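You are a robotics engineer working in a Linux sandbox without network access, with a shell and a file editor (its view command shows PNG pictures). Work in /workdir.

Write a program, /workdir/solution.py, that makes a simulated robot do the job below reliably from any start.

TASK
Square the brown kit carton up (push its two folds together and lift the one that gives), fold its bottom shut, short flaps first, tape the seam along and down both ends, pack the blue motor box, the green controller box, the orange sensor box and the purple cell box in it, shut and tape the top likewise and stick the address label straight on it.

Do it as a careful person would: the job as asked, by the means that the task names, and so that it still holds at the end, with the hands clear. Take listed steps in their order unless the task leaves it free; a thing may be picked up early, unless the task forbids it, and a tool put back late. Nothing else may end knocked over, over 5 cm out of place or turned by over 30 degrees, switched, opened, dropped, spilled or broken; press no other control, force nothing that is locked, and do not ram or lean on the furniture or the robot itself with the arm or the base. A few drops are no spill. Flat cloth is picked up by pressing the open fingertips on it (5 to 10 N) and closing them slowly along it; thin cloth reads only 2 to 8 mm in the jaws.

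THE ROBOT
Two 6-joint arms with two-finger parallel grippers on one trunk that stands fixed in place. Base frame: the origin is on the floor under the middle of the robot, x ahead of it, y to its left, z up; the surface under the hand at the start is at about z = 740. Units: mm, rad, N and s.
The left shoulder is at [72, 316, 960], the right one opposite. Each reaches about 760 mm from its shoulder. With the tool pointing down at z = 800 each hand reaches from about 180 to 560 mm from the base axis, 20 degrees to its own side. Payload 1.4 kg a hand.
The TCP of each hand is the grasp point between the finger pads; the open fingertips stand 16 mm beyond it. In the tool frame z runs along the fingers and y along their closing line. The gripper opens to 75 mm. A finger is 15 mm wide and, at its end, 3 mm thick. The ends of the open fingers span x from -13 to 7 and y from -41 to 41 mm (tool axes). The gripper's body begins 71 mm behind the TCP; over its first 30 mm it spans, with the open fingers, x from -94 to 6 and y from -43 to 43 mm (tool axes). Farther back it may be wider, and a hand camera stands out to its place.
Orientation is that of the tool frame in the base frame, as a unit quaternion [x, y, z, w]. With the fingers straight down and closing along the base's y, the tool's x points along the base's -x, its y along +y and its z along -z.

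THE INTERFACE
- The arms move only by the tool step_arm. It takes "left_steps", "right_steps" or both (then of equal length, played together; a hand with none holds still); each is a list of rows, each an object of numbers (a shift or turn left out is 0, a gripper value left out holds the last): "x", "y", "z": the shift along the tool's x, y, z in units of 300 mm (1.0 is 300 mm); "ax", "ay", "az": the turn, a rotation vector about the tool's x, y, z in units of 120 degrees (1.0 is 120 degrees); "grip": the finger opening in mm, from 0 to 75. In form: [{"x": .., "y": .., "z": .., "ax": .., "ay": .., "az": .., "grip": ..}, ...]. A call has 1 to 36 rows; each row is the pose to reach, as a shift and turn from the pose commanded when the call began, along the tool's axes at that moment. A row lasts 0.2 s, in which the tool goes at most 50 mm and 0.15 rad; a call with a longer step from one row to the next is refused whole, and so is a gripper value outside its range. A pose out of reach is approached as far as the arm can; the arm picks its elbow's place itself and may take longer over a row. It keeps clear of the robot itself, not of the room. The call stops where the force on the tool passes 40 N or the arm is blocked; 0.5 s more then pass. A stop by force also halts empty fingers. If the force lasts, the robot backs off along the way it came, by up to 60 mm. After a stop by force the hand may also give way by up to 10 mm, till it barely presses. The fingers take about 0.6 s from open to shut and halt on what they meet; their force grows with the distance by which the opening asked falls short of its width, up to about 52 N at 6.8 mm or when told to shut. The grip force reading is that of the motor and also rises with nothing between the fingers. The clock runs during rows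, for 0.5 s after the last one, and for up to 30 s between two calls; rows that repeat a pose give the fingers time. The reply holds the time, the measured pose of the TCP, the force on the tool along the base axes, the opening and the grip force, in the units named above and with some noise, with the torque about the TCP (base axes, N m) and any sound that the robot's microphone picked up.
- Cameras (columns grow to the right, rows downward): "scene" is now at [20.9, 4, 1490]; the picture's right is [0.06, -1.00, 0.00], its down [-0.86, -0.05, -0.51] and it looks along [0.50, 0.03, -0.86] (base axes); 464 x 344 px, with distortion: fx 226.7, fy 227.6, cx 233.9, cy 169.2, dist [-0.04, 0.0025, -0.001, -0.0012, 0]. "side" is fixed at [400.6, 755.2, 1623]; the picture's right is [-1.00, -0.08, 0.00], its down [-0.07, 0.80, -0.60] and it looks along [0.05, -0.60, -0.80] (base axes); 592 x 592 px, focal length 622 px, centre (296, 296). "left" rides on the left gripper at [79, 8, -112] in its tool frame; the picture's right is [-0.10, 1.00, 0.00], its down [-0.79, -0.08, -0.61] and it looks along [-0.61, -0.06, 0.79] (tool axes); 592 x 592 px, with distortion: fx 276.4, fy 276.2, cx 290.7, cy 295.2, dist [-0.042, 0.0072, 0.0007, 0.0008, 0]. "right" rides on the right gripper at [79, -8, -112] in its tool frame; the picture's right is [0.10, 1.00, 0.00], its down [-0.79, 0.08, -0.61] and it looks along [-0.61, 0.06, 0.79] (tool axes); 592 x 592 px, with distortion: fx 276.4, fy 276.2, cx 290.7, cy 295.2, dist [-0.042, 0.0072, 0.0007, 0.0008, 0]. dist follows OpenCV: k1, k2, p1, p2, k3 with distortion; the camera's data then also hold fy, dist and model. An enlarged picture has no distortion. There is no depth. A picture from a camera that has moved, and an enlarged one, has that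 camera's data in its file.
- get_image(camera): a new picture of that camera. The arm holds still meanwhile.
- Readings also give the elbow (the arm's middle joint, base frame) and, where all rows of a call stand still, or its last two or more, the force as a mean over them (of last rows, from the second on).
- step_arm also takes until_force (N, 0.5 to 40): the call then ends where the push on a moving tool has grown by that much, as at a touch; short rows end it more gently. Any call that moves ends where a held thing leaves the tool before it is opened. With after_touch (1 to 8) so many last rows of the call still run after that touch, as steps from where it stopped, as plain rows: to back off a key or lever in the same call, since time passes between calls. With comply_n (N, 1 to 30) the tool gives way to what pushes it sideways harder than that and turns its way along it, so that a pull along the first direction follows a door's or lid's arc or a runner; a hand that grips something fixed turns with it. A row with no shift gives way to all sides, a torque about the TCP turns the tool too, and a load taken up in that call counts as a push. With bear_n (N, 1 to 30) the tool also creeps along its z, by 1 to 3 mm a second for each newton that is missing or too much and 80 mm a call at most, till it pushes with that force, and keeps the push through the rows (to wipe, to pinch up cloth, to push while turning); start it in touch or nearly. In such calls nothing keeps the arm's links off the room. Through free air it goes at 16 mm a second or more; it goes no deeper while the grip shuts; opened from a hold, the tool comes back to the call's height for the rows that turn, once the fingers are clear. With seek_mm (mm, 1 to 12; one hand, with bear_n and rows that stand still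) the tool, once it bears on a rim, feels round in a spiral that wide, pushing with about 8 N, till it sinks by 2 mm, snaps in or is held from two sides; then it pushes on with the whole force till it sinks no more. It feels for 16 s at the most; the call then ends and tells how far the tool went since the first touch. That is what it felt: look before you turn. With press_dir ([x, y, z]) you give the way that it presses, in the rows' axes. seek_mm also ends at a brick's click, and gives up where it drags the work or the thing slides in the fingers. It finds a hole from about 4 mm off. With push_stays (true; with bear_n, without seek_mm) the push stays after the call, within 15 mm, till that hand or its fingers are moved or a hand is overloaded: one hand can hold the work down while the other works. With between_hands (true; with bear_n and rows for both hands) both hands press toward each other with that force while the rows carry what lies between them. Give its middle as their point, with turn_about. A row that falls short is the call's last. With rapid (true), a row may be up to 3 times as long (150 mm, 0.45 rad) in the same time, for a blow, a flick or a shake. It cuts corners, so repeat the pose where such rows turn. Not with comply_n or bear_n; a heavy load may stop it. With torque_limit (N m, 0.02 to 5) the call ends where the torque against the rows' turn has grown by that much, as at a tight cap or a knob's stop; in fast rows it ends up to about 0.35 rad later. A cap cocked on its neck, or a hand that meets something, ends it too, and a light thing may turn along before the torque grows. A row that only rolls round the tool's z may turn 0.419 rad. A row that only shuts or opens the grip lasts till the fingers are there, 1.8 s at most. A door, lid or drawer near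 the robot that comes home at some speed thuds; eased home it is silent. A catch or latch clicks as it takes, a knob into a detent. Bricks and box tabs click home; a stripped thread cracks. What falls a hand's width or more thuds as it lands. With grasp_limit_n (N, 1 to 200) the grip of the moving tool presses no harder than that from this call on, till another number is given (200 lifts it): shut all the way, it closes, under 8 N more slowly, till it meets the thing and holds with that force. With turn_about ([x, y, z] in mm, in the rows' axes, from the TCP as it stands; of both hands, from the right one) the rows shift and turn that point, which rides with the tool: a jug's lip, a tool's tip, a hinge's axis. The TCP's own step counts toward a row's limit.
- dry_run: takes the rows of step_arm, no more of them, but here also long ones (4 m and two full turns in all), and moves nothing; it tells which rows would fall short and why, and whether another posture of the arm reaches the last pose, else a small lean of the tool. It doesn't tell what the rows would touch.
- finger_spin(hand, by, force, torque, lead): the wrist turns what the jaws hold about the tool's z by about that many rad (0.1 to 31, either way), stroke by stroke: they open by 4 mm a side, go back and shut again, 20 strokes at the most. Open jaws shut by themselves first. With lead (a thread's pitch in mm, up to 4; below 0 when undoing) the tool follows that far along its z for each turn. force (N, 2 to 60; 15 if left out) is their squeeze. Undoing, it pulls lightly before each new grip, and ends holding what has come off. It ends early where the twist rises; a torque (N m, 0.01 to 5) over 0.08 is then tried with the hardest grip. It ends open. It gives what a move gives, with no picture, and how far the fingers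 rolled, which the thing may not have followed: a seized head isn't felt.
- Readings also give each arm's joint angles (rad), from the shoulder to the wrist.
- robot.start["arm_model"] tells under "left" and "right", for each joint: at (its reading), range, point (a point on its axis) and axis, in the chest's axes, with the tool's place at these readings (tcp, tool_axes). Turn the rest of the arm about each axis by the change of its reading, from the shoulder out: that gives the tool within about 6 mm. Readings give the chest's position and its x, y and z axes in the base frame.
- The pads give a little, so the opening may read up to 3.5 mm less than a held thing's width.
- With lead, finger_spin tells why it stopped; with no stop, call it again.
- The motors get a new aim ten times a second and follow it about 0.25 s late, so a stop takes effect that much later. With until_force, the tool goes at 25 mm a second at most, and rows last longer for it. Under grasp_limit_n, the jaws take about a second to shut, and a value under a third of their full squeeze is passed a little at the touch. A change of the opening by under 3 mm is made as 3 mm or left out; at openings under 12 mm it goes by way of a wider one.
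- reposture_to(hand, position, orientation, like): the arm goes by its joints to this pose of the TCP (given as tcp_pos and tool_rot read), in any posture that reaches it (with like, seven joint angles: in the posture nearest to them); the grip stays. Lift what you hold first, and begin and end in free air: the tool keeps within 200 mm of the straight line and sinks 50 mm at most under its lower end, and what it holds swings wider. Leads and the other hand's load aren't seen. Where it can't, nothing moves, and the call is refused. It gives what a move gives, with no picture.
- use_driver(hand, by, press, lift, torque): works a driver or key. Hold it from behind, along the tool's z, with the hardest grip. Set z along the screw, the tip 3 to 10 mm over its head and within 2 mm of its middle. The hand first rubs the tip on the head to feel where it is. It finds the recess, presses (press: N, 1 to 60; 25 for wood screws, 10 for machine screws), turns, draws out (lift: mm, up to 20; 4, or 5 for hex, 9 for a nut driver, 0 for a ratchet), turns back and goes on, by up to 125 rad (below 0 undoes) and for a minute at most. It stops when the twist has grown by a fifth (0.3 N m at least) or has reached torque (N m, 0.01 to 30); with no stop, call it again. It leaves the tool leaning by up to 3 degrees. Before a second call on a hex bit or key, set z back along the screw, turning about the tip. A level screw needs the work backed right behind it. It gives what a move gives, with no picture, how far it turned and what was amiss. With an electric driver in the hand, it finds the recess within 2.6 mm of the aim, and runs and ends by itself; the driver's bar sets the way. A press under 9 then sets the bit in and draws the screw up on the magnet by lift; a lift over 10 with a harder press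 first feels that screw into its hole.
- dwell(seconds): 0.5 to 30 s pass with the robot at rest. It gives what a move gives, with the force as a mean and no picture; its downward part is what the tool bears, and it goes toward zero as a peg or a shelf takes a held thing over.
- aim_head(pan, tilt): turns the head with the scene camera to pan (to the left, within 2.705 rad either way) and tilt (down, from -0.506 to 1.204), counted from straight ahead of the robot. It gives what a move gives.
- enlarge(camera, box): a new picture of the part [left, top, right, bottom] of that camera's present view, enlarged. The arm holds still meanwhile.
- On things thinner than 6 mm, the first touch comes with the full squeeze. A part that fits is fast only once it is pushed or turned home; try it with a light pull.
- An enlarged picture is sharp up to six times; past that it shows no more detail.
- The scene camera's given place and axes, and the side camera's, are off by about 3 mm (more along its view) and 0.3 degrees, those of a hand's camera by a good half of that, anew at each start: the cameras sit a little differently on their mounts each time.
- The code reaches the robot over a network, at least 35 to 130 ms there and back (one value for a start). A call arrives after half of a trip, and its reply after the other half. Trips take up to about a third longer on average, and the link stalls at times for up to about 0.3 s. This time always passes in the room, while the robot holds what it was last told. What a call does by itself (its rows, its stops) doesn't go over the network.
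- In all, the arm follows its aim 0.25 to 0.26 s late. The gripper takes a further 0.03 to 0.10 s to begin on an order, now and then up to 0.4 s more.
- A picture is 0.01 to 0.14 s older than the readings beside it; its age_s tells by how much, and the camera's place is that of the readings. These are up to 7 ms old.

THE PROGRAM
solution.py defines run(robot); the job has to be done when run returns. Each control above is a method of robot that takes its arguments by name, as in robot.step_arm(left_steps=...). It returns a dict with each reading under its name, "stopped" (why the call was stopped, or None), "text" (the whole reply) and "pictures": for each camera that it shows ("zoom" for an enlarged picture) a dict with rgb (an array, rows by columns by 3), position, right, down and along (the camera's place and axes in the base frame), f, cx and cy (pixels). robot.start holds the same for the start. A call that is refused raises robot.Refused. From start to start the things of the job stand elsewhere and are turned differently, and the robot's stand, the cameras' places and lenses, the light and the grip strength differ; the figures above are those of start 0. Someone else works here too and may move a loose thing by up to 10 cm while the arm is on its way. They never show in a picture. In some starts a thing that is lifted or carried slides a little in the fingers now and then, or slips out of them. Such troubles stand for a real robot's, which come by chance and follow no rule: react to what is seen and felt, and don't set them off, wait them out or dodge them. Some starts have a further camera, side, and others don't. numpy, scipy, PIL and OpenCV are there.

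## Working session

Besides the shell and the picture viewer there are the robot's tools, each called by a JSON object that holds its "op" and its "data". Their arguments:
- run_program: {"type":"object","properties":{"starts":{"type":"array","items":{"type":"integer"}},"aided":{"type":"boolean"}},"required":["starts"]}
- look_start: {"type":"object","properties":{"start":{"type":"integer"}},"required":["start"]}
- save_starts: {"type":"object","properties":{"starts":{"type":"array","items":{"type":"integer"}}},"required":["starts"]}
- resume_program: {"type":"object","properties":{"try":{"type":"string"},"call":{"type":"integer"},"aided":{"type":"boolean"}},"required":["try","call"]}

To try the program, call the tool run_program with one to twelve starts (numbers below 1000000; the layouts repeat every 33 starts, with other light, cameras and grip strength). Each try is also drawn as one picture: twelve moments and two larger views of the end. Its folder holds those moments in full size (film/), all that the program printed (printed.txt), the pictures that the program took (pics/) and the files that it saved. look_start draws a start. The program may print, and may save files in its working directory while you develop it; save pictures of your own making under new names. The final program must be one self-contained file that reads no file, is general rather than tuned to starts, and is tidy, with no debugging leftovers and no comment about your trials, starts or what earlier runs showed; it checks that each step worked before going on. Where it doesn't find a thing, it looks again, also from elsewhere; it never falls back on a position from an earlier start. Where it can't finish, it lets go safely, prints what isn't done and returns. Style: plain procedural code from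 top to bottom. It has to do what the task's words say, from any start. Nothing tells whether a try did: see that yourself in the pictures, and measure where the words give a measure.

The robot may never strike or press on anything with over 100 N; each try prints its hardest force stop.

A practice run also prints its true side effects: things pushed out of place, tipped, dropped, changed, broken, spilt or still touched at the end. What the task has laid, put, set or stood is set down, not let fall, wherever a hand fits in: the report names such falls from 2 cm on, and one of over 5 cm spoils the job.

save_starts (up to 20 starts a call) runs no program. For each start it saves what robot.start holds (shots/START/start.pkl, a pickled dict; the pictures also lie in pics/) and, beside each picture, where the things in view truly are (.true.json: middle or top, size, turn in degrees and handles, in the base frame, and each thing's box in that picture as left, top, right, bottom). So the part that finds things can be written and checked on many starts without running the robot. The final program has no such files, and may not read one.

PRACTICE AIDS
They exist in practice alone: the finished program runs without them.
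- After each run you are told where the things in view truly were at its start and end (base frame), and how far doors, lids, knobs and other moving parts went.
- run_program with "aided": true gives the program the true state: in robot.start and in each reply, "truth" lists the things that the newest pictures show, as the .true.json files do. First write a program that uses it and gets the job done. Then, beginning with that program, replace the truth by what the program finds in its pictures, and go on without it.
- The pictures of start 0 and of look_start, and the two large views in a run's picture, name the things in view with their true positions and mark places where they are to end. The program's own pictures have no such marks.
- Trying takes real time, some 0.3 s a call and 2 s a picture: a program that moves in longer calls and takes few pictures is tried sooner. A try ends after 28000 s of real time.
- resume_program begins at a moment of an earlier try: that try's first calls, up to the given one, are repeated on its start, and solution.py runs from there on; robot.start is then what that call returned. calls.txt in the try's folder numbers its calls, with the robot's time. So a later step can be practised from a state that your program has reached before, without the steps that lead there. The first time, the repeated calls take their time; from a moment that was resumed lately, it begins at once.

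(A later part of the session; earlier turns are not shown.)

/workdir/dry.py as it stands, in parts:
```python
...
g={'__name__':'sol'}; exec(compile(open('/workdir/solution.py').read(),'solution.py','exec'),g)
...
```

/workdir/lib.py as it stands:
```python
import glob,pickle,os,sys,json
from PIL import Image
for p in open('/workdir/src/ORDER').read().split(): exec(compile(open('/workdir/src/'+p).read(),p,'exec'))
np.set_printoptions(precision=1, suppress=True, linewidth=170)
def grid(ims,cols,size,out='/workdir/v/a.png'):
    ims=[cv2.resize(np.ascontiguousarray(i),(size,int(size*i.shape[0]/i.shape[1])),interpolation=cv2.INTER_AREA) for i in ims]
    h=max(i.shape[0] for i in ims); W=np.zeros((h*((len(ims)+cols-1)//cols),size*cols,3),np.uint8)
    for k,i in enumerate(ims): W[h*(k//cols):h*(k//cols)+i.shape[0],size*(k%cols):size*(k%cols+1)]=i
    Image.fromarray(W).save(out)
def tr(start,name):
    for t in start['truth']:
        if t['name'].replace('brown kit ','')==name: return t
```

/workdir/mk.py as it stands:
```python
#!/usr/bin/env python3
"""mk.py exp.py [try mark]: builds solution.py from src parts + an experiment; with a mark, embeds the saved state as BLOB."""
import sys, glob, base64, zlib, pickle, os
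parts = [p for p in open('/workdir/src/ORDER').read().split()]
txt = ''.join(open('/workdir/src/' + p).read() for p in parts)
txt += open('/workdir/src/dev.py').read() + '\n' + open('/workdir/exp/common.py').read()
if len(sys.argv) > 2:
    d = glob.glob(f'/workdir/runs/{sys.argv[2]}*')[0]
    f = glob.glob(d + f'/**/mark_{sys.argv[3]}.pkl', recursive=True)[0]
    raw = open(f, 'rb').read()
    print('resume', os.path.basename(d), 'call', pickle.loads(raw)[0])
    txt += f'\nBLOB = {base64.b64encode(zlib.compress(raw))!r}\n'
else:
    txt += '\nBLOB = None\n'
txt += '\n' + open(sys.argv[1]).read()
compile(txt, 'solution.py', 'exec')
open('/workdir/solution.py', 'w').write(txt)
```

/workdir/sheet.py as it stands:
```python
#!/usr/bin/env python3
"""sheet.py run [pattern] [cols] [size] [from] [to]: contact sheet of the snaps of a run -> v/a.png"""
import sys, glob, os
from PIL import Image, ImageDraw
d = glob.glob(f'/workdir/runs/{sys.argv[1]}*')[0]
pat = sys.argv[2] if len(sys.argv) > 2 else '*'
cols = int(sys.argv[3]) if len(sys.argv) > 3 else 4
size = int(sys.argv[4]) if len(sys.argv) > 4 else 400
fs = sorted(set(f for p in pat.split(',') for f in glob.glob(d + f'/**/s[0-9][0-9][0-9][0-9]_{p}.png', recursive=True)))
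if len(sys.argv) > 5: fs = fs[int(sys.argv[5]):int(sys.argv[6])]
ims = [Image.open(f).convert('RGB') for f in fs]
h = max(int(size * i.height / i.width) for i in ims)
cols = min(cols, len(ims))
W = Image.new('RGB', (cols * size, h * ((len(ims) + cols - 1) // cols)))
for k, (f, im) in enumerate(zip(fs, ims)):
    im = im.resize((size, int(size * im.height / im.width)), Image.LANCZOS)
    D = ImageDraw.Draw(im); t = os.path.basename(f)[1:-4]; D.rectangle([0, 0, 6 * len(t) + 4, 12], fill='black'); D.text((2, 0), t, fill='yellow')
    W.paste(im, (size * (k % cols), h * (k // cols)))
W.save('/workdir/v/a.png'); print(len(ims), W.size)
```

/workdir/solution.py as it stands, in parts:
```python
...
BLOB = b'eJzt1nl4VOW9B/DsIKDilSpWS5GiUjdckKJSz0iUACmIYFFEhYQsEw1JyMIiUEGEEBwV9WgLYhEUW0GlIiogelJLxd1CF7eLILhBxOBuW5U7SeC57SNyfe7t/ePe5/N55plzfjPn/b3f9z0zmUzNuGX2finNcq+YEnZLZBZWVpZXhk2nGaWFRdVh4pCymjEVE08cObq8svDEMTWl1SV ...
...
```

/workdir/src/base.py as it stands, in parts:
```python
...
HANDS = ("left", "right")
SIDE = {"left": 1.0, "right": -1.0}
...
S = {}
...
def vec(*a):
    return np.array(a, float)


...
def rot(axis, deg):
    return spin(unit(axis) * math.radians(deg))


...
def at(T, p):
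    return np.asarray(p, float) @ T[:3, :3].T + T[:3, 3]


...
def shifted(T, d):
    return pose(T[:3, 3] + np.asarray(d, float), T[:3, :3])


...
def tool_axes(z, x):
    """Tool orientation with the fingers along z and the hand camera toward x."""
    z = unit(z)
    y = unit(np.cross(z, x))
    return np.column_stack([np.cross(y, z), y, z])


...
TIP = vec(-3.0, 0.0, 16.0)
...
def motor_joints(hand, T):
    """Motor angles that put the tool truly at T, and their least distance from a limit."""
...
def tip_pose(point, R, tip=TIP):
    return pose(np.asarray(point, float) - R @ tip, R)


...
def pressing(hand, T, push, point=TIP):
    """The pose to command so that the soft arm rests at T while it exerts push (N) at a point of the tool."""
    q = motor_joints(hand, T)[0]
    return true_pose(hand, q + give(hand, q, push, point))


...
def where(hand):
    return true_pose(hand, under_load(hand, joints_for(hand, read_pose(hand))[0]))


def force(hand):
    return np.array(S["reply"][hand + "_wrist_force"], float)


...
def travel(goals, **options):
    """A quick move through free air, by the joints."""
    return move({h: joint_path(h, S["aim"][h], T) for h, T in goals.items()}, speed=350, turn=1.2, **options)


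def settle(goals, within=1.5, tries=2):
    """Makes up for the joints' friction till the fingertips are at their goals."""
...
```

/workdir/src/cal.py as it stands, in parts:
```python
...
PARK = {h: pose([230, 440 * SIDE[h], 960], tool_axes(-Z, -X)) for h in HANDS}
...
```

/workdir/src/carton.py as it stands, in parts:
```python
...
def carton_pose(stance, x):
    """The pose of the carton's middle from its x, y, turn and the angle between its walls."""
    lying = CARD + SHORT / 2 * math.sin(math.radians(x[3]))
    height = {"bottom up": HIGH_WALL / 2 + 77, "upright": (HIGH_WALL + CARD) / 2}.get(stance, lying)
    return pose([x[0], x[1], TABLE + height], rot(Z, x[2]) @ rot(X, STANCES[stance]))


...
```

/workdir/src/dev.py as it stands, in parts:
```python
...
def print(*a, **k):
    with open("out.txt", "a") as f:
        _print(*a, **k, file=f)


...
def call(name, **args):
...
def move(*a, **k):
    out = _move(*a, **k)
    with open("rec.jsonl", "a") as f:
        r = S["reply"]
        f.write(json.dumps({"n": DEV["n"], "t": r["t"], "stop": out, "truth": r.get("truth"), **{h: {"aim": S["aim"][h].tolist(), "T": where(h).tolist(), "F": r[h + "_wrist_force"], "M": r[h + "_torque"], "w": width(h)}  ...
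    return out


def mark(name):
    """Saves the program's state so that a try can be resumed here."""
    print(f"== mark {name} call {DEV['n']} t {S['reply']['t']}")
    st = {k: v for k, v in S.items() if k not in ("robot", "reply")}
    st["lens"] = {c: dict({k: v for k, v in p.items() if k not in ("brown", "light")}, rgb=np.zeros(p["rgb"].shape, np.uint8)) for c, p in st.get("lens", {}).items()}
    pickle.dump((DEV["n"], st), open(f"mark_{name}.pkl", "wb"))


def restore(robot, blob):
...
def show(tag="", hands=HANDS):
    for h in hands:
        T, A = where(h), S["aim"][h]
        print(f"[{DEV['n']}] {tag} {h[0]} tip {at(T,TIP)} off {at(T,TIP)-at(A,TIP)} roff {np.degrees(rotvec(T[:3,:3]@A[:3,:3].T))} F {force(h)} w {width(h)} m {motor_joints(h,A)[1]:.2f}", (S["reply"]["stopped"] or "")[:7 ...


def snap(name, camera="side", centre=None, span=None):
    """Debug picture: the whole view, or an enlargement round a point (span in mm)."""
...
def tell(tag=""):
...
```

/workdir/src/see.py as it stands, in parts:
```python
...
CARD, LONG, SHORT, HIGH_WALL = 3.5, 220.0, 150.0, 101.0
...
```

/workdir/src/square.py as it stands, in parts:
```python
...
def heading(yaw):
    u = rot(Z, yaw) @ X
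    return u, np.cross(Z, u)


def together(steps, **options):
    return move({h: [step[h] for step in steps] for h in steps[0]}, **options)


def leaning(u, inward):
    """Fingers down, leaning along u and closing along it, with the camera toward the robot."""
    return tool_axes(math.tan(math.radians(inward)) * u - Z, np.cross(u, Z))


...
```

View /workdir/v/a.png

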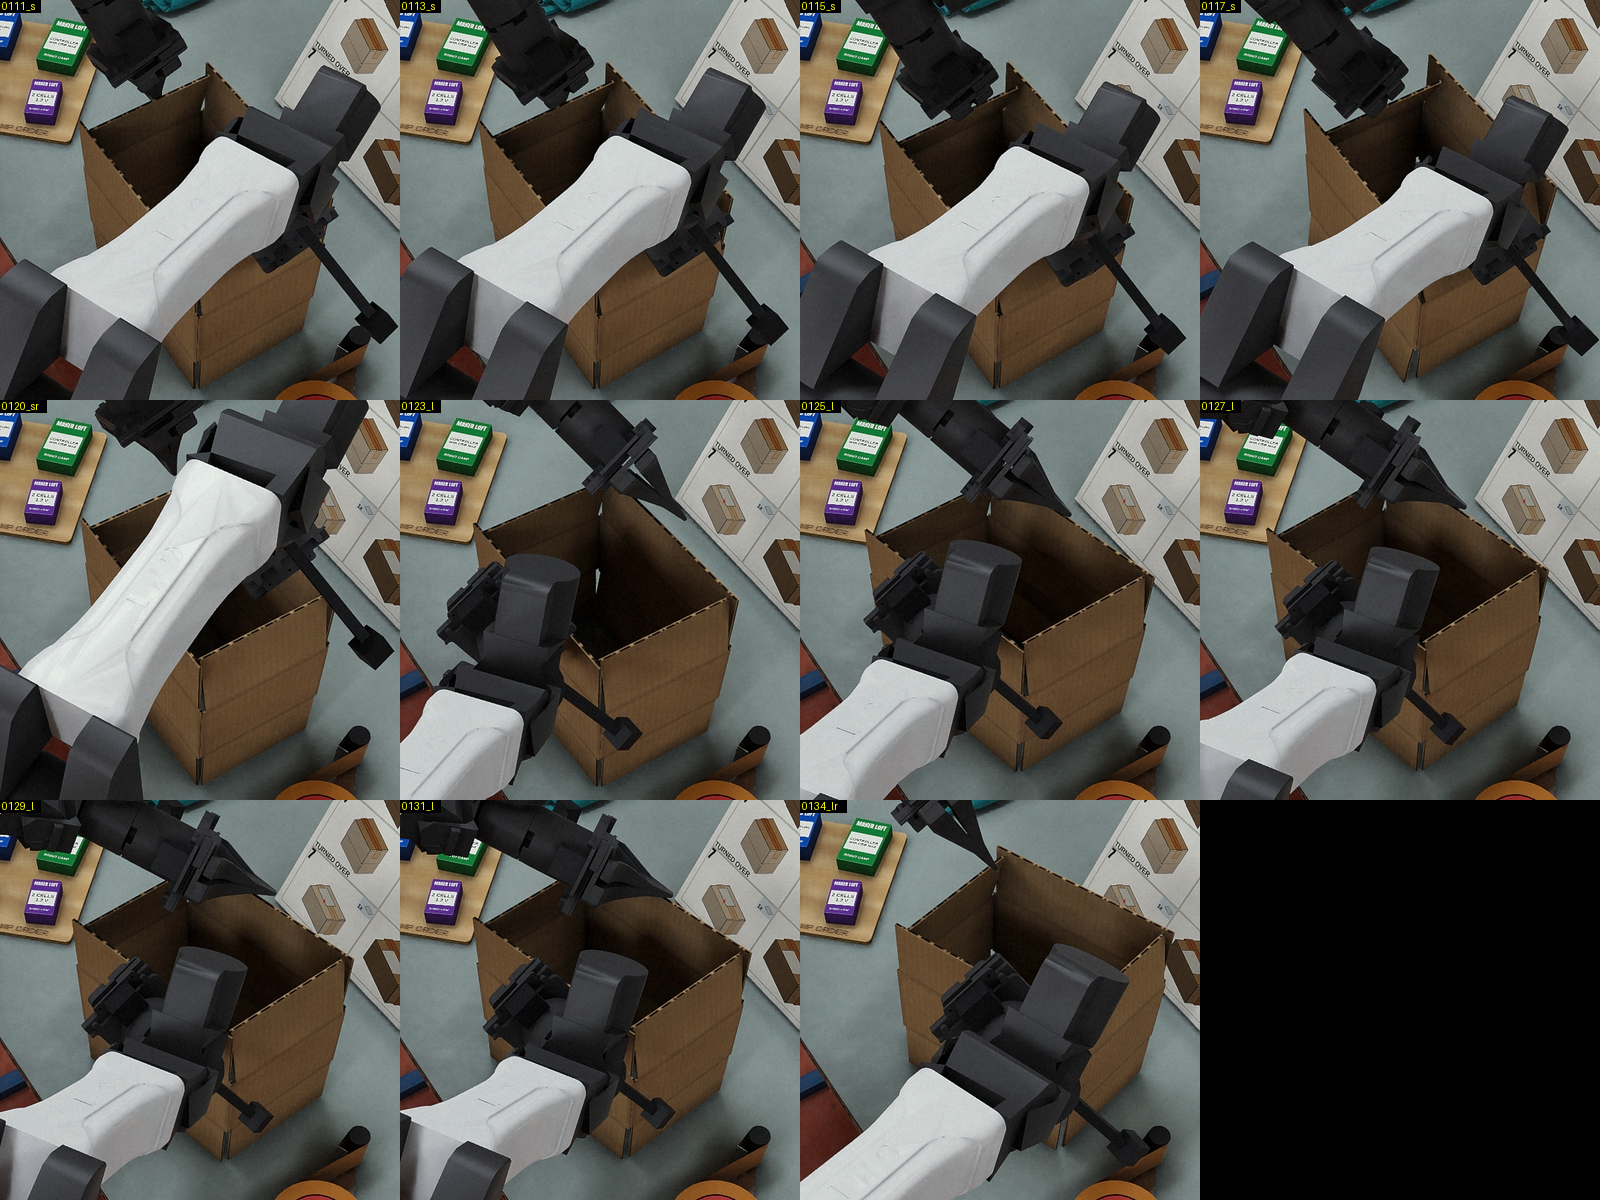

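```bash
cd /workdir; cat > src/flaps.py <<'EOF'


# ---------------------------------------------------------------- folding flaps

def mouth(stance, x):
    """The middle of the carton's upper opening, the way along its seam (to the right) and the way across it (ahead)."""
    return at(carton_pose(stance, x), [0, 0, 0]) + HIGH_WALL / 2 * Z, *heading(x[2])


def from_side(hand, u, lean, ahead):
    """Fingers pointing down, inward from the hand's own side and a little ahead, with the camera outward."""
    inward = SIDE[hand] * u
    return rot(u, ahead) @ tool_axes(math.sin(math.radians(lean)) * inward - math.cos(math.radians(lean)) * Z, -inward)


def on_flap(flap, angle, radius):
    """The pose of a fingertip on the outside of a flap that is folded in by an angle, and the way into the flap."""
    hinge, inward, R = flap
    a = math.radians(angle)
    along, into = math.cos(a) * Z + math.sin(a) * inward, math.cos(a) * inward - math.sin(a) * Z
    return tip_pose(hinge + radius * along - 6 * into, R), into


def flap_angle(hand, flap):
    d = at(where(hand), TIP) - flap[0]
    return math.degrees(math.atan2(d @ flap[1], d[2]) + math.asin(min(1.0, 6 / math.hypot(d @ flap[1], d[2])))), math.hypot(d @ flap[1], d[2])


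def fold_pair(flaps, angles, radius, push):
    """Each hand folds its flap in, pushing as hard as the crease turns out to need."""
    push = dict.fromkeys(flaps, push)
    for angle in angles:
        goal = {h: on_flap(flap, angle, radius) for h, flap in flaps.items()}
        if move({h: pressing(h, T, push[h] * into) for h, (T, into) in goal.items()}, speed=110):
            return
        for h, (T, into) in goal.items():
            soft = (at(pressing(h, T, into), TIP) - at(T, TIP)) @ into
            push[h] = float(np.clip(push[h] + 0.8 * (at(T, TIP) - at(where(h), TIP)) @ into / soft, 2, 15))
        snap('s','side',vec(440,0,918),420); tell(str(angle)+str({h:(np.round(flap_angle(h,f),0).tolist(),round(push[h],1),force(h).round(0).tolist()) for h,f in flaps.items()}))
EOF
cat > exp/fl1.py <<'EOF'
def run(robot):
    restore(robot,BLOB); x=S['x']; o,u,w=mouth('bottom up',x)
    F={h:(o-SIDE[h]*111.75*u-3.5*Z+12*w,SIDE[h]*u,from_side(h,u,30,12)) for h in HANDS}
    def P(a,up=0,out=0,r=54): return {h:shifted(on_flap(F[h],a,r)[0],up*Z-SIDE[h]*out*u) for h in HANDS}
    travel(P(-35,up=60),grips={h:0 for h in HANDS})
    together([P(-30),P(-8)],speed=100)
    fold_pair(F,(5,25,45,65,85,105,120),54,6)
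    together([P(100),P(60,up=20),P(60,up=90)],speed=100); snap('sr','side',o,420); tell()
    mark('short')
    far={'left':1,'right':-1}
    F={h:(o+far[h]*76.75*w,-far[h]*w,from_side(h,u,55,-5 if far[h]>0 else 25)) for h in HANDS}
    travel(P(-35,up=70,out=50))
    together([P(-35,up=10),P(-14)],speed=100); show('pre'); snap('l','side',o,420); tell()
    fold_pair(F,(0,20,40,60,80,95,95),54,7)
    together([P(70),P(40,up=20),P(40,up=70,out=80)],speed=100); snap('lr','side',o,420); tell()
    mark('long')
EOF
./mk.py exp/fl1.py 048 stand; ./dry.py
```

```text
resume 048_start45 call 107
TROUBLE the left hand can't reach [ 556.   66. 1035.] with joints [ 15.  60.  12.  89.  38. -67.] [('run', 'travel(P(-35,up=70,out=50))'), ('travel', 'return move({h: joint_path(h, S["aim"][h], T) for h, T in goals.items(')]
```

{"op": "resume_program", "data": {"try": "048_start45", "call": 107, "aided": true}}

```text
start 45: the program crashed; ended at 150 s after 18 calls; force stops 0; side effects: none; picture: runs/051_start45/film.png
truly, at the start (base frame, mm): brown kit carton middle [479.0, 34.0, 742.0], turned -90.0 degrees; blue motor box middle [431.0, 501.0, 762.0], turned -42.0 degrees; brown kit carton inside top [435.0, 34.0, 818.0], turned -90.0 degrees; green controller box middle [499.0, 429.0, 759.0], turned -49.0 degrees; orange sensor box middle [354.0, 425.0, 760.0], turned -51.0 degrees; purple cell box middle [424.0, 353.0, 759.0], turned -40.0 degrees; address label middle [529.0, -450.0, 815.0], turned -90.0 degrees; red tape gun middle [476.0, -295.0, 769.0], turned 0.0 degrees; label feeder middle [555.0, -450.0, 777.0], turned -90.0 degrees; brown kit carton right bottom flap middle [394.0, -151.0, 744.0], turned to -0.0 degrees (shut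 90.0, open 0.0); order board middle [425.0, 425.0, 744.0], turned -45.0 degrees; brown kit carton back bottom flap middle [390.0, -116.0, 751.0], turned to 0.0 degrees (shut 90.0, open 0.0); brown kit carton right wall middle [479.0, -151.0, 744.0], turned to 2.0 degrees (shut 90.0, open 0.0); brown kit carton back wall middle [479.0, -116.0, 751.0], turned to 178.0 degrees (shut 90.0, open 0.0); brown kit carton back top flap middle [568.0, -116.0, 751.0], turned to 0.0 degrees (shut 90.0, open 0.0)
truly, at the end (base frame, mm): brown kit carton middle [363.0, 0.0, 866.0], turned -90.0 degrees; blue motor box middle [431.0, 501.0, 762.0], turned -42.0 degrees; brown kit carton inside top [439.0, 0.0, 911.0], turned -90.0 degrees; green controller box middle [499.0, 429.0, 759.0], turned -49.0 degrees; orange sensor box middle [354.0, 425.0, 760.0], turned -51.0 degrees; purple cell box middle [424.0, 353.0, 759.0], turned -40.0 degrees; address label middle [529.0, -450.0, 815.0], turned -90.0 degrees; brown kit carton left bottom flap middle [438.0, 75.0, 925.0], turned to 71.7 degrees (shut 90.0, open 0.0); brown kit carton right bottom flap middle [441.0, -76.0, 922.0], turned to 76.7 degrees (shut 90.0, open 0.0); brown kit carton back bottom flap middle [516.0, -2.0, 955.0], turned to 0.0 degrees (shut 90.0, open 0.0); brown kit carton front bottom flap middle [363.0, 0.0, 955.0], turned to 0.1 degrees (shut 90.0, open 0.0); brown kit carton right wall middle [440.0, -113.0, 866.0], turned to 88.9 degrees (shut 90.0, open 0.0); brown kit carton left wall middle [439.0, 111.0, 866.0], turned to 88.9 degrees (shut 90.0, open 0.0); brown kit carton back wall middle [516.0, -2.0, 866.0], turned to 91.1 degrees (shut 90.0, open 0.0); brown kit carton right top flap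 middle [440.0, -112.0, 782.0], turned to 1.0 degrees (shut 90.0, open 0.0); brown kit carton left top flap middle [439.0, 110.0, 782.0], turned to 1.2 degrees (shut 90.0, open 0.0)
truly, parts that move: brown kit carton right bottom flap turns from 90 (shut) to 0 (open) degrees: -0 at the start, -0 to 144.1 on the way, 76.7 at the end; brown kit carton back bottom flap turns from 90 (shut) to 0 (open) degrees: 0 at the start, 0 to 0 on the way, 0 at the end; brown kit carton right wall turns from 90 (shut) to 0 (open) degrees: 2 at the start, 2 to 89.2 on the way, 88.9 at the end; brown kit carton back wall turns from 90 (shut) to 0 (open) degrees: 178 at the start, 90.8 to 178 on the way, 91.1 at the end; brown kit carton back top flap turns from 90 (shut) to 0 (open) degrees: 0 at the start, 0 to 0 on the way, 0 at the end; brown kit carton left bottom flap turns from 90 (shut) to 0 (open) degrees: 0 at the start, 0 to 134.2 on the way, 71.7 at the end; brown kit carton left wall turns from 90 (shut) to 0 (open) degrees: 89.2 at the start, 88.9 to 89.2 on the way, 88.9 at the end; brown kit carton right top flap turns from 90 (shut) to 0 (open) degrees: 1 at the start, 1 to 1 on the way, 1 at the end
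Traceback (most recent call last):
  File "solution.py", line 1163, in run
    travel(P(-35,up=70,out=50))
    ~~~~~~^^^^^^^^^^^^^^^^^^^^^
  File "solution.py", line 292, in travel
    return move({h: joint_path(h, S["aim"][h], T) for h, T in goals.items()}, speed=350, turn=1.2, **options)
  File "solution.py", line 926, in move
    out = _move(*a, **k)
  File "solution.py", line 270, in move
    raise Trouble(f"the {h} hand can't reach {aim[h][:3, 3].round()} with joints {np.degrees(q).round()}")
<run_path>.Trouble: the left hand can't reach [ 556.   66. 1035.] with joints [ 15.  60.  12.  89.  38. -67.]
```

```bash
cd /workdir; cat runs/051_start45/out.txt; ./sheet.py 051 '*' 6 280
```

```text
[111] 5{'left': ([15.0, 61.0], 4.3, [4.0, 2.0, 2.0]), 'right': ([17.0, 64.0], 4.1, [3.0, -2.0, 4.0])} carton ([362.0, 0.0, 866.0], -90.0, 90) bw=91.0 lbf=13.3 ltf=1.2 lw=89.0 rbf=13.4 rtf=1.0 rw=89.0
[113] 25{'left': ([20.0, 51.0], 5.1, [1.0, 4.0, 1.0]), 'right': ([21.0, 52.0], 4.7, [-1.0, -5.0, 1.0])} carton ([362.0, 0.0, 866.0], -90.0, 90) bw=91.0 lbf=17.4 ltf=1.2 lw=89.0 rbf=17.0 rtf=1.0 rw=89.0
[115] 45{'left': ([37.0, 43.0], 6.5, [1.0, 6.0, 4.0]), 'right': ([34.0, 45.0], 6.5, [-4.0, -6.0, 0.0])} carton ([362.0, 0.0, 866.0], -90.0, 90) bw=91.0 lbf=32.2 ltf=1.2 lw=89.0 rbf=30.9 rtf=1.0 rw=89.0
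[117] 65{'left': ([67.0, 43.0], 6.1, [-2.0, 3.0, 3.0]), 'right': ([64.0, 45.0], 6.7, [-0.0, -3.0, 5.0])} carton ([362.0, 0.0, 866.0], -90.0, 90) bw=91.0 lbf=60.9 ltf=1.2 lw=89.0 rbf=59.4 rtf=1.0 rw=89.0
[119] 85{'left': ([86.0, 44.0], 6.0, [-2.0, 2.0, 5.0]), 'right': ([81.0, 45.0], 7.2, [2.0, -1.0, 7.0])} carton ([363.0, 0.0, 866.0], -90.0, 90) bw=91.0 lbf=88.7 ltf=1.2 lw=89.0 rbf=83.3 rtf=1.0 rw=89.0
[121] 105{'left': ([116.0, 48.0], 4.9, [2.0, -3.0, 5.0]), 'right': ([114.0, 49.0], 6.2, [2.0, 2.0, 4.0])} carton ([363.0, 0.0, 866.0], -90.0, 90) bw=91.0 lbf=122.0 ltf=1.2 lw=89.0 rbf=122.7 rtf=1.0 rw=89.0
[123] 120{'left': ([129.0, 53.0], 4.0, [1.0, -3.0, 3.0]), 'right': ([135.0, 55.0], 4.6, [-3.0, 3.0, 2.0])} carton ([363.0, 0.0, 866.0], -90.0, 90) bw=91.0 lbf=134.2 ltf=1.2 lw=89.0 rbf=144.1 rtf=1.0 rw=89.0
[125]  carton ([363.0, 0.0, 866.0], -90.0, 90) bw=91.1 lbf=71.7 ltf=1.2 lw=88.9 rbf=76.7 rtf=1.0 rw=88.9
== mark short call 125 t 149.6
8 (1680, 560)
```

View /workdir/v/a.png

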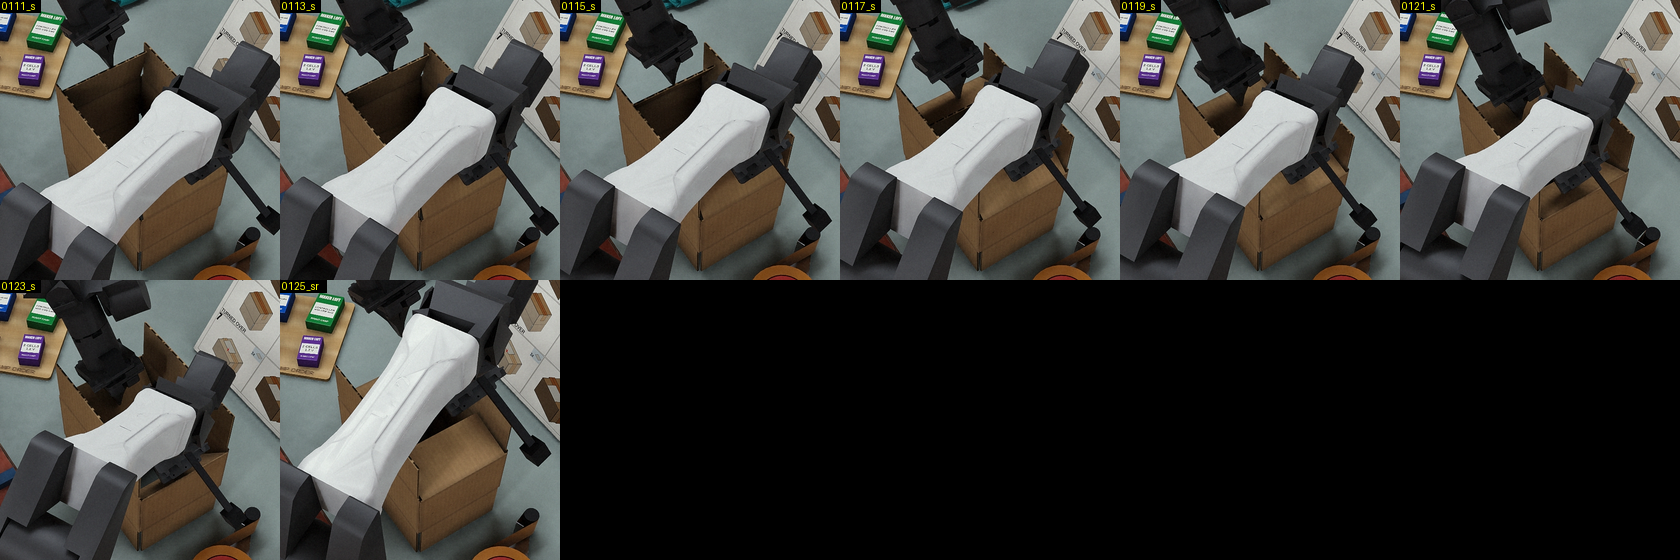

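```bash
cd /workdir; cat > b1.py <<'EOF'
from lib import *
S['error']={h:np.zeros(12) for h in HANDS}
u=-Y; h='left'
for xc in (410,440):
  for z in (965,1020):
    for name,f in (('camout',lambda l,a:from_side(h,u,l,a)),('default',lambda l,a:rot(u,a)@leaning(u,l))):
        print(xc,z,name,' | '.join(f"l{l}: "+' '.join(f"{motor_joints(h,tip_pose([xc+100,5,z],f(l,a)))[1]:5.2f}" for a in (0,10,20,30)) for l in (20,35,55,65)))
EOF
python3 b1.py
```

```text
410 965 camout l20: -0.28 -0.04  0.21  0.45 | l35: -0.05  0.19  0.43  0.67 | l55:  0.26  0.47  0.68  0.85 | l65:  0.43  0.55  0.60  0.65
410 965 default l20: -0.35 -0.13  0.10  0.34 | l35: -0.15  0.06  0.28  0.51 | l55:  0.12  0.29  0.47  0.64 | l65:  0.26  0.40  0.54  0.59
410 1020 camout l20: -0.46 -0.23  0.01  0.25 | l35: -0.24 -0.01  0.23  0.47 | l55:  0.09  0.29  0.49  0.70 | l65:  0.27  0.44  0.60  0.65
410 1020 default l20: -0.53 -0.32 -0.09  0.15 | l35: -0.32 -0.11  0.10  0.32 | l55: -0.02  0.14  0.31  0.48 | l65:  0.13  0.26  0.40  0.54
440 965 camout l20: -0.43 -0.19  0.06  0.31 | l35: -0.21  0.03  0.27  0.52 | l55:  0.08  0.29  0.51  0.71 | l65:  0.24  0.43  0.58  0.63
440 965 default l20: -0.52 -0.29 -0.05  0.19 | l35: -0.32 -0.11  0.12  0.34 | l55: -0.06  0.11  0.29  0.47 | l65:  0.07  0.21  0.35  0.50
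440 1020 camout l20: -0.61 -0.37 -0.13  0.13 | l35: -0.39 -0.16  0.08  0.33 | l55: -0.08  0.12  0.33  0.54 | l65:  0.09  0.27  0.45  0.63
440 1020 default l20: -0.69 -0.47 -0.24  0.01 | l35: -0.48 -0.28 -0.06  0.16 | l55: -0.20 -0.04  0.13  0.31 | l65: -0.05  0.08  0.22  0.36
```

```bash
cd /workdir; cat > src/flaps.py <<'EOF'


# ---------------------------------------------------------------- folding flaps

def mouth(stance, x):
    """The middle of the carton's upper opening, the way along its seam (to the right) and the way across it (ahead)."""
    return at(carton_pose(stance, x), [0, 0, 0]) + HIGH_WALL / 2 * Z, *heading(x[2])


def from_side(hand, u, lean, ahead):
    """Fingers pointing down, inward from the hand's own side and a little ahead, with the camera outward."""
    inward = SIDE[hand] * u
    return rot(u, ahead) @ tool_axes(math.sin(math.radians(lean)) * inward - math.cos(math.radians(lean)) * Z, -inward)


def on_flap(flap, angle, radius=54):
    """A fingertip on the outside of a flap that is folded in by an angle: the tool's pose, the way into the flap,
    the fingertip's place in the tool and the opening. A flap that is far off is hooked with the open jaws at first."""
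    hinge, inward, R, hook = flap
    a = math.radians(angle)
    along, into = math.cos(a) * Z + math.sin(a) * inward, math.cos(a) * inward - math.sin(a) * Z
    opening = float(np.interp(angle, (5, 25, 45), (hook, hook / 2, 0)))
    tip = TIP - np.sign(inward @ R[:, 1]) * opening / 2 * Y
    return tip_pose(hinge + radius * along - 5 * into, R, tip), into, tip, opening


def flap_angle(hand, flap, tip):
    d = at(where(hand), tip) - flap[0]
    return math.degrees(math.atan2(d @ flap[1], d[2]) + math.asin(min(1.0, 5 / math.hypot(d @ flap[1], d[2])))), math.hypot(d @ flap[1], d[2])


def fold_pair(flaps, angles, push):
    """Each hand folds its flap in, pushing as hard as the crease turns out to need."""
    push = dict.fromkeys(flaps, push)
    for angle in angles:
        goal = {h: on_flap(flap, angle) for h, flap in flaps.items()}
        if move({h: pressing(h, T, push[h] * into, tip) for h, (T, into, tip, _) in goal.items()}, speed=110, grips={h: g[3] for h, g in goal.items()}):
            return
        for h, (T, into, tip, _) in goal.items():
            soft = (at(pressing(h, T, into, tip), tip) - at(T, tip)) @ into
            push[h] = float(np.clip(push[h] + 0.8 * (at(T, tip) - at(where(h), tip)) @ into / soft, 2, 15))
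        snap('s','side',vec(440,0,918),420); tell(str(angle)+str({h:(np.round(flap_angle(h,f,goal[h][2]),0).tolist(),round(push[h],1),force(h).round(0).tolist()) for h,f in flaps.items()}))
EOF
cat > exp/fl2.py <<'EOF'
def run(robot):
    restore(robot,BLOB); x=S['x']; o,u,w=mouth('bottom up',x)
    F={'left':(o+76.75*w,-w,from_side('left',u,45,15),70),'right':(o-76.75*w,w,from_side('right',u,45,30),0)}
    def P(a,up=0,out=0,r=54): return {h:shifted(on_flap(F[h],a,r)[0],up*Z-SIDE[h]*out*u) for h in HANDS}
    travel(P(-25,up=60,out=20),grips={'left':70})
    together([P(-22,up=10),P(-8)],speed=100); show('pre'); snap('l','side',o,420); tell()
    fold_pair(F,(5,25,45,65,85,95,95),6)
    together([P(70),P(45,up=20),P(45,up=70,out=80)],speed=100); snap('lr','side',o,420); tell()
    travel({'right':PARK['right']})
    mark('long')
    L=tip_pose(o-70*u+3.5*Z,from_side('left',u,55,0))
    move({'left':shifted(L,70*Z)},grips={'left':75}); settle({'left':shifted(L,70*Z)})
    move({'left':[shifted(L,35*Z),pressing('left',L,-8*Z),pressing('left',L,-16*Z)]},speed=70); show('held',['left']); snap('h','side',o,420); tell()
    mark('held')
EOF
./mk.py exp/fl2.py 051 short; ./dry.py
```

```text
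resume 051_start45 call 125
dry ok, t 18
```

{"op": "resume_program", "data": {"try": "051_start45", "call": 125, "aided": true}}

```text
start 45: the program ran to its end; ended at 175 s after 22 calls; force stops 0; side effects: kit carton left bottom is still touched; kit carton back bottom is still touched; picture: runs/052_start45/film.png
truly, at the start (base frame, mm): brown kit carton middle [479.0, 34.0, 742.0], turned -90.0 degrees; blue motor box middle [431.0, 501.0, 762.0], turned -42.0 degrees; brown kit carton inside top [435.0, 34.0, 818.0], turned -90.0 degrees; green controller box middle [499.0, 429.0, 759.0], turned -49.0 degrees; orange sensor box middle [354.0, 425.0, 760.0], turned -51.0 degrees; purple cell box middle [424.0, 353.0, 759.0], turned -40.0 degrees; address label middle [529.0, -450.0, 815.0], turned -90.0 degrees; red tape gun middle [476.0, -295.0, 769.0], turned 0.0 degrees; label feeder middle [555.0, -450.0, 777.0], turned -90.0 degrees; brown kit carton right bottom flap middle [394.0, -151.0, 744.0], turned to -0.0 degrees (shut 90.0, open 0.0); order board middle [425.0, 425.0, 744.0], turned -45.0 degrees; brown kit carton back bottom flap middle [390.0, -116.0, 751.0], turned to 0.0 degrees (shut 90.0, open 0.0); brown kit carton right wall middle [479.0, -151.0, 744.0], turned to 2.0 degrees (shut 90.0, open 0.0); brown kit carton back wall middle [479.0, -116.0, 751.0], turned to 178.0 degrees (shut 90.0, open 0.0); brown kit carton back top flap middle [568.0, -116.0, 751.0], turned to 0.0 degrees (shut 90.0, open 0.0)
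truly, at the end (base frame, mm): brown kit carton middle [336.0, 112.0, 866.0], turned -87.0 degrees; blue motor box middle [431.0, 501.0, 762.0], turned -42.0 degrees; brown kit carton inside top [413.0, 116.0, 911.0], turned -87.0 degrees; green controller box middle [499.0, 429.0, 759.0], turned -49.0 degrees; orange sensor box middle [354.0, 425.0, 760.0], turned -51.0 degrees; purple cell box middle [424.0, 353.0, 759.0], turned -40.0 degrees; address label middle [529.0, -450.0, 815.0], turned -90.0 degrees; brown kit carton back wall middle [490.0, 114.0, 866.0], turned to 92.7 degrees (shut 90.0, open 0.0); brown kit carton left bottom flap middle [407.0, 189.0, 900.0], turned to 109.5 degrees (shut 90.0, open 0.0); brown kit carton right bottom flap middle [419.0, 38.0, 922.0], turned to 76.2 degrees (shut 90.0, open 0.0); brown kit carton right wall middle [419.0, 1.0, 866.0], turned to 87.3 degrees (shut 90.0, open 0.0); brown kit carton front bottom flap middle [336.0, 112.0, 955.0], turned to 0.2 degrees (shut 90.0, open 0.0); brown kit carton left wall middle [407.0, 225.0, 866.0], turned to 87.3 degrees (shut 90.0, open 0.0); brown kit carton front top flap middle [336.0, 112.0, 778.0], turned to -0.0 degrees (shut 90.0, open 0.0); brown kit carton back bottom flap middle [490.0, 114.0, 955.0], turned to -0.3 degrees (shut 90.0, open 0.0); brown kit carton back top flap middle [489.0, 114.0, 778.0], turned to 1.0 degrees (shut 90.0, open 0.0)
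truly, parts that move: brown kit carton right bottom flap turns from 90 (shut) to 0 (open) degrees: -0 at the start, -0 to 144.1 on the way, 76.2 at the end; brown kit carton back bottom flap turns from 90 (shut) to 0 (open) degrees: 0 at the start, -3.1 to 12.1 on the way, -0.3 at the end; brown kit carton right wall turns from 90 (shut) to 0 (open) degrees: 2 at the start, 2 to 89.5 on the way, 87.3 at the end; brown kit carton back wall turns from 90 (shut) to 0 (open) degrees: 178 at the start, 90.5 to 178 on the way, 92.7 at the end; brown kit carton back top flap turns from 90 (shut) to 0 (open) degrees: 0 at the start, 0 to 1.4 on the way, 1 at the end; brown kit carton left bottom flap turns from 90 (shut) to 0 (open) degrees: 0 at the start, 0 to 134.2 on the way, 109.5 at the end; brown kit carton left wall turns from 90 (shut) to 0 (open) degrees: 89.2 at the start, 87.3 to 89.5 on the way, 87.3 at the end; brown kit carton right top flap turns from 90 (shut) to 0 (open) degrees: 1 at the start, 1 to 1 on the way, 1 at the end
```

```bash
cd /workdir; cat runs/052_start45/out.txt; ./sheet.py 052 '*' 5 330
```

```text
[127] pre l tip [500.6   3.9 958. ] off [ 1.9  2.5 -3.7] roff [ 0.4  0.3 -0.1] F [ 7.6 -3.2  2.1] w 70.2 m 0.57 
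[127] pre r tip [352.5   0.8 973.2] off [-1.6 -0.1  2.5] roff [ 0.3 -0.  -0.3] F [-1.2  0.7  1.1] w 0.0 m 0.89 
[128]  carton ([363.0, 0.0, 866.0], -90.0, 90) bw=91.1 ftf=1.0 lbf=71.7 lw=88.9 rbf=76.7 rw=88.9
[130] 5{'left': ([11.0, 48.0], 5.5, [9.0, -1.0, 0.0]), 'right': ([6.0, 55.0], 5.9, [-9.0, -2.0, -1.0])} carton ([366.0, 0.0, 866.0], -89.0, 90) bbf=10.0 bw=90.5 fbf=7.2 lbf=71.7 lw=89.5 rbf=76.9 rw=89.5
[132] 25{'left': ([6.0, 49.0], 6.7, [12.0, -0.0, 1.0]), 'right': ([9.0, 53.0], 9.2, [-12.0, -4.0, 4.0])} carton ([368.0, 4.0, 866.0], -87.0, 90) bbf=10.2 bw=90.5 fbf=7.4 lbf=71.8 lw=89.5 rbf=76.9 rw=89.5
[134] 45{'left': ([15.0, 61.0], 9.0, [8.0, 3.0, 9.0]), 'right': ([1.0, 24.0], 12.9, [-13.0, 1.0, 6.0])} carton ([369.0, 4.0, 866.0], -86.0, 85) bbf=10.8 bw=90.6 fbf=7.1 ftf=-6.5 lbf=72.2 lw=89.4 rbf=77.2 rw=89.4
[136] 65{'left': ([16.0, 58.0], 12.4, [16.0, -2.0, 16.0]), 'right': ([10.0, 12.0], 14.0, [-17.0, -2.0, 19.0])} carton ([370.0, 4.0, 866.0], -86.0, 86) bbf=11.3 bw=90.6 fbf=7.4 ftf=-5.1 lbf=72.6 lw=89.4 rbf=77.6 rw=89.4
[138] 85{'left': ([7.0, 49.0], 15.0, [15.0, -1.0, 19.0]), 'right': ([52.0, 10.0], 14.4, [-15.0, -3.0, 28.0])} carton ([372.0, 5.0, 866.0], -86.0, 90) bbf=11.7 bw=90.6 fbf=3.3 lbf=73.1 lw=89.4 rbf=78.2 rw=89.4
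[141]  carton ([355.0, 92.0, 871.0], -90.0, 74) bbf=-3.1 btf=1.4 bw=92.6 lbf=72.5 ltf=1.2 lw=87.4 rbf=76.5 rw=87.4
== mark long call 142 t 168.6
[146] held l tip [406.4  99.  858.6] off [  7.6 -11.7  11.1] roff [-2.7 -3.1 -2.6] F [ 1.2 -1.9  3.2] w 75.0 m 0.77 
[147]  carton ([336.0, 112.0, 866.0], -87.0, 90) btf=1.0 bw=92.7 lbf=109.5 lw=87.3 rbf=76.2 rw=87.3
== mark held call 147 t 175.0
8 (1650, 660)
```

View /workdir/v/a.png

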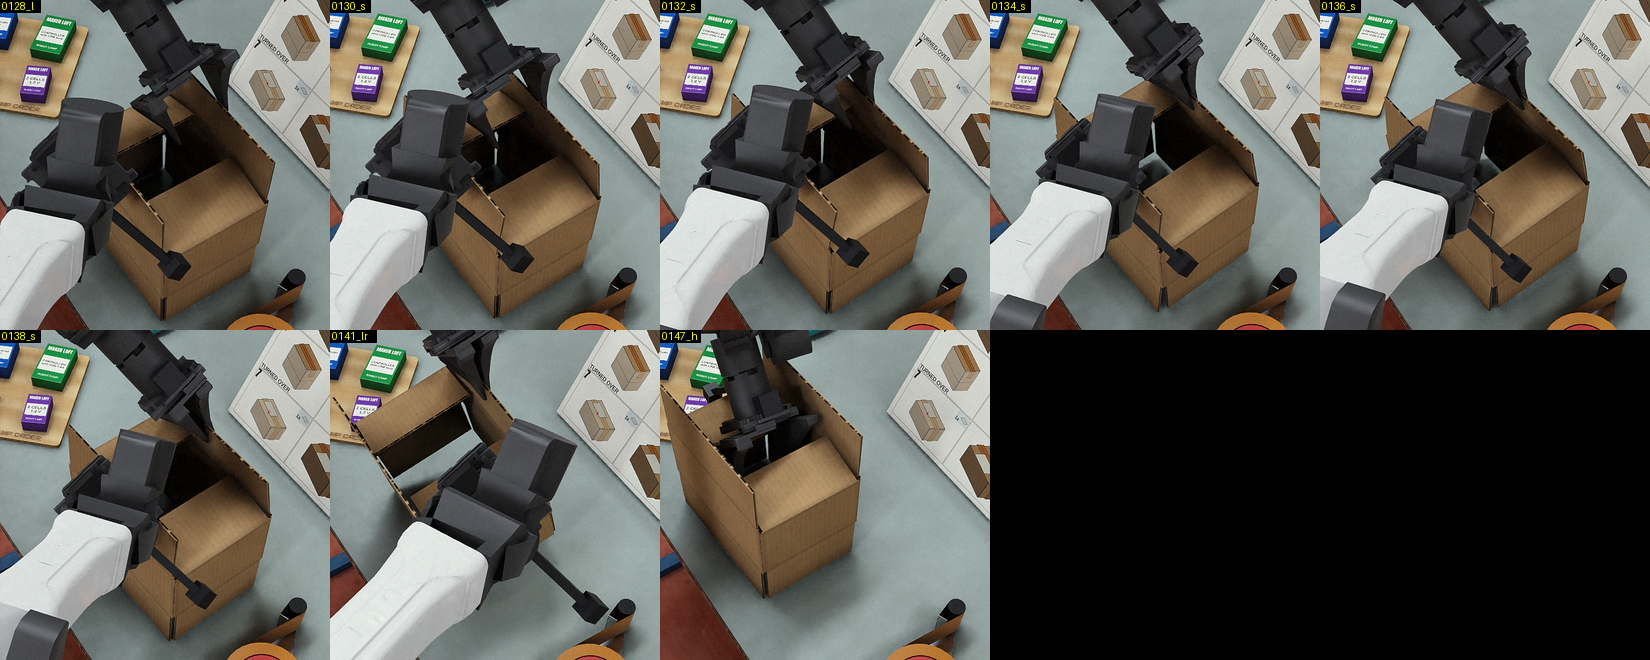

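```bash
cd /workdir; python3 - <<'EOF'
s=open('/workdir/src/flaps.py').read()
s=s.replace('''    hinge, inward, R, hook = flap
''','''    hinge, inward, R, hook = flap
    R = rot(np.cross(Z, inward), np.interp(angle, (110, 165), (0, 19))) @ R
''').replace("5 * into, R, tip)","np.interp(angle, (110, 165), (5, 11)) * into, R, tip)")
open('/workdir/src/flaps.py','w').write(s)
EOF
cat > exp/fl1.py <<'EOF'
def run(robot):
    restore(robot,BLOB); x=S['x']; o,u,w=mouth('bottom up',x)
    F={h:(o-SIDE[h]*111.75*u-3.5*Z+12*w,SIDE[h]*u,from_side(h,u,30,12),0) for h in HANDS}
    def P(a,up=0,out=0,r=54): return {h:shifted(on_flap(F[h],a,r)[0],up*Z-SIDE[h]*out*u) for h in HANDS}
    together([P(55,up=15),P(70)],speed=100)
    fold_pair(F,(90,115,135,150,160,168),4); show('deep')
    call('dwell',seconds=3); snap('sr','side',o,420); tell()
    together([P(150),P(125),P(100),P(60,up=20),P(60,up=90)],speed=100); snap('sr','side',o,420); tell()
    call('dwell',seconds=10); snap('sr','side',o,420); tell()
    mark('short')
EOF
./mk.py exp/fl1.py 051 short; ./dry.py -v
```

```text
resume 051_start45 call 125
126 l m 0.42 q [ 28.  20.  71.  61.  70. -63.] r m 0.33 q [ 25.  26.  64.  69.  68. -65.]
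127 l m 0.77 q [ 29.  21.  92.  41.  71. -62.] r m 0.66 q [ 26.  26.  86.  49.  69. -64.]
128 l m 0.85 q [ 30.  23.  96.  36.  73. -62.] r m 0.74 q [ 27.  28.  90.  44.  71. -64.]
129 l m 0.80 q [ 31.  26.  94.  39.  80. -62.] r m 0.70 q [ 28.  30.  88.  47.  78. -65.]
130 l m 0.78 q [ 32.  28.  92.  42.  85. -63.] r m 0.67 q [ 29.  32.  87.  49.  83. -65.]
131 l m 0.76 q [ 33.  29.  91.  43.  88. -63.] r m 0.65 q [ 29.  33.  86.  51.  86. -66.]
132 l m 0.76 q [ 32.  29.  91.  44.  89. -64.] r m 0.64 q [ 29.  34.  86.  51.  87. -66.]
134 l m 0.34 q [ 28.  21.  65.  65.  70. -63.] r m 0.25 q [ 25.  27.  58.  74.  68. -65.]
dry ok, t 9
```

{"op": "resume_program", "data": {"try": "051_start45", "call": 125, "aided": true}}

```text
start 45: the program ran to its end; ended at 178 s after 19 calls; force stops 0; side effects: none; picture: runs/053_start45/film.png
truly, at the start (base frame, mm): brown kit carton middle [479.0, 34.0, 742.0], turned -90.0 degrees; blue motor box middle [431.0, 501.0, 762.0], turned -42.0 degrees; brown kit carton inside top [435.0, 34.0, 818.0], turned -90.0 degrees; green controller box middle [499.0, 429.0, 759.0], turned -49.0 degrees; orange sensor box middle [354.0, 425.0, 760.0], turned -51.0 degrees; purple cell box middle [424.0, 353.0, 759.0], turned -40.0 degrees; address label middle [529.0, -450.0, 815.0], turned -90.0 degrees; red tape gun middle [476.0, -295.0, 769.0], turned 0.0 degrees; label feeder middle [555.0, -450.0, 777.0], turned -90.0 degrees; brown kit carton right bottom flap middle [394.0, -151.0, 744.0], turned to -0.0 degrees (shut 90.0, open 0.0); order board middle [425.0, 425.0, 744.0], turned -45.0 degrees; brown kit carton back bottom flap middle [390.0, -116.0, 751.0], turned to 0.0 degrees (shut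 90.0, open 0.0); brown kit carton right wall middle [479.0, -151.0, 744.0], turned to 2.0 degrees (shut 90.0, open 0.0); brown kit carton back wall middle [479.0, -116.0, 751.0], turned to 178.0 degrees (shut 90.0, open 0.0); brown kit carton back top flap middle [568.0, -116.0, 751.0], turned to 0.0 degrees (shut 90.0, open 0.0)
truly, at the end (base frame, mm): brown kit carton middle [363.0, 0.0, 866.0], turned -89.0 degrees; blue motor box middle [431.0, 501.0, 762.0], turned -42.0 degrees; brown kit carton inside top [439.0, 1.0, 911.0], turned -89.0 degrees; green controller box middle [499.0, 429.0, 759.0], turned -49.0 degrees; orange sensor box middle [354.0, 425.0, 760.0], turned -51.0 degrees; purple cell box middle [424.0, 353.0, 759.0], turned -40.0 degrees; address label middle [529.0, -450.0, 815.0], turned -90.0 degrees; brown kit carton back bottom flap middle [516.0, -2.0, 955.0], turned to 0.0 degrees (shut 90.0, open 0.0); brown kit carton right bottom flap middle [441.0, -75.0, 907.0], turned to 99.2 degrees (shut 90.0, open 0.0); brown kit carton left bottom flap middle [438.0, 73.0, 907.0], turned to 99.5 degrees (shut 90.0, open 0.0); brown kit carton front bottom flap middle [363.0, 0.0, 955.0], turned to 0.1 degrees (shut 90.0, open 0.0); brown kit carton right wall middle [441.0, -113.0, 866.0], turned to 88.9 degrees (shut 90.0, open 0.0); brown kit carton left wall middle [439.0, 111.0, 866.0], turned to 88.9 degrees (shut 90.0, open 0.0); brown kit carton back wall middle [516.0, -2.0, 866.0], turned to 91.1 degrees (shut 90.0, open 0.0); brown kit carton right top flap middle [441.0, -112.0, 782.0], turned to 1.0 degrees (shut 90.0, open 0.0); brown kit carton left top flap middle [439.0, 110.0, 782.0], turned to 1.2 degrees (shut 90.0,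 open 0.0)
truly, parts that move: brown kit carton right bottom flap turns from 90 (shut) to 0 (open) degrees: -0 at the start, -0 to 165.5 on the way, 99.2 at the end; brown kit carton back bottom flap turns from 90 (shut) to 0 (open) degrees: 0 at the start, 0 to 0 on the way, 0 at the end; brown kit carton right wall turns from 90 (shut) to 0 (open) degrees: 2 at the start, 2 to 88.9 on the way, 88.9 at the end; brown kit carton back wall turns from 90 (shut) to 0 (open) degrees: 178 at the start, 91.1 to 178 on the way, 91.1 at the end; brown kit carton back top flap turns from 90 (shut) to 0 (open) degrees: 0 at the start, 0 to 0 on the way, 0 at the end; brown kit carton left bottom flap turns from 90 (shut) to 0 (open) degrees: 71.7 at the start, 71.7 to 166.9 on the way, 99.5 at the end; brown kit carton front bottom flap turns from 90 (shut) to 0 (open) degrees: 0.1 at the start, 0.1 to 0.1 on the way, 0.1 at the end; brown kit carton left wall turns from 90 (shut) to 0 (open) degrees: 88.9 at the start, 88.9 to 88.9 on the way, 88.9 at the end
```

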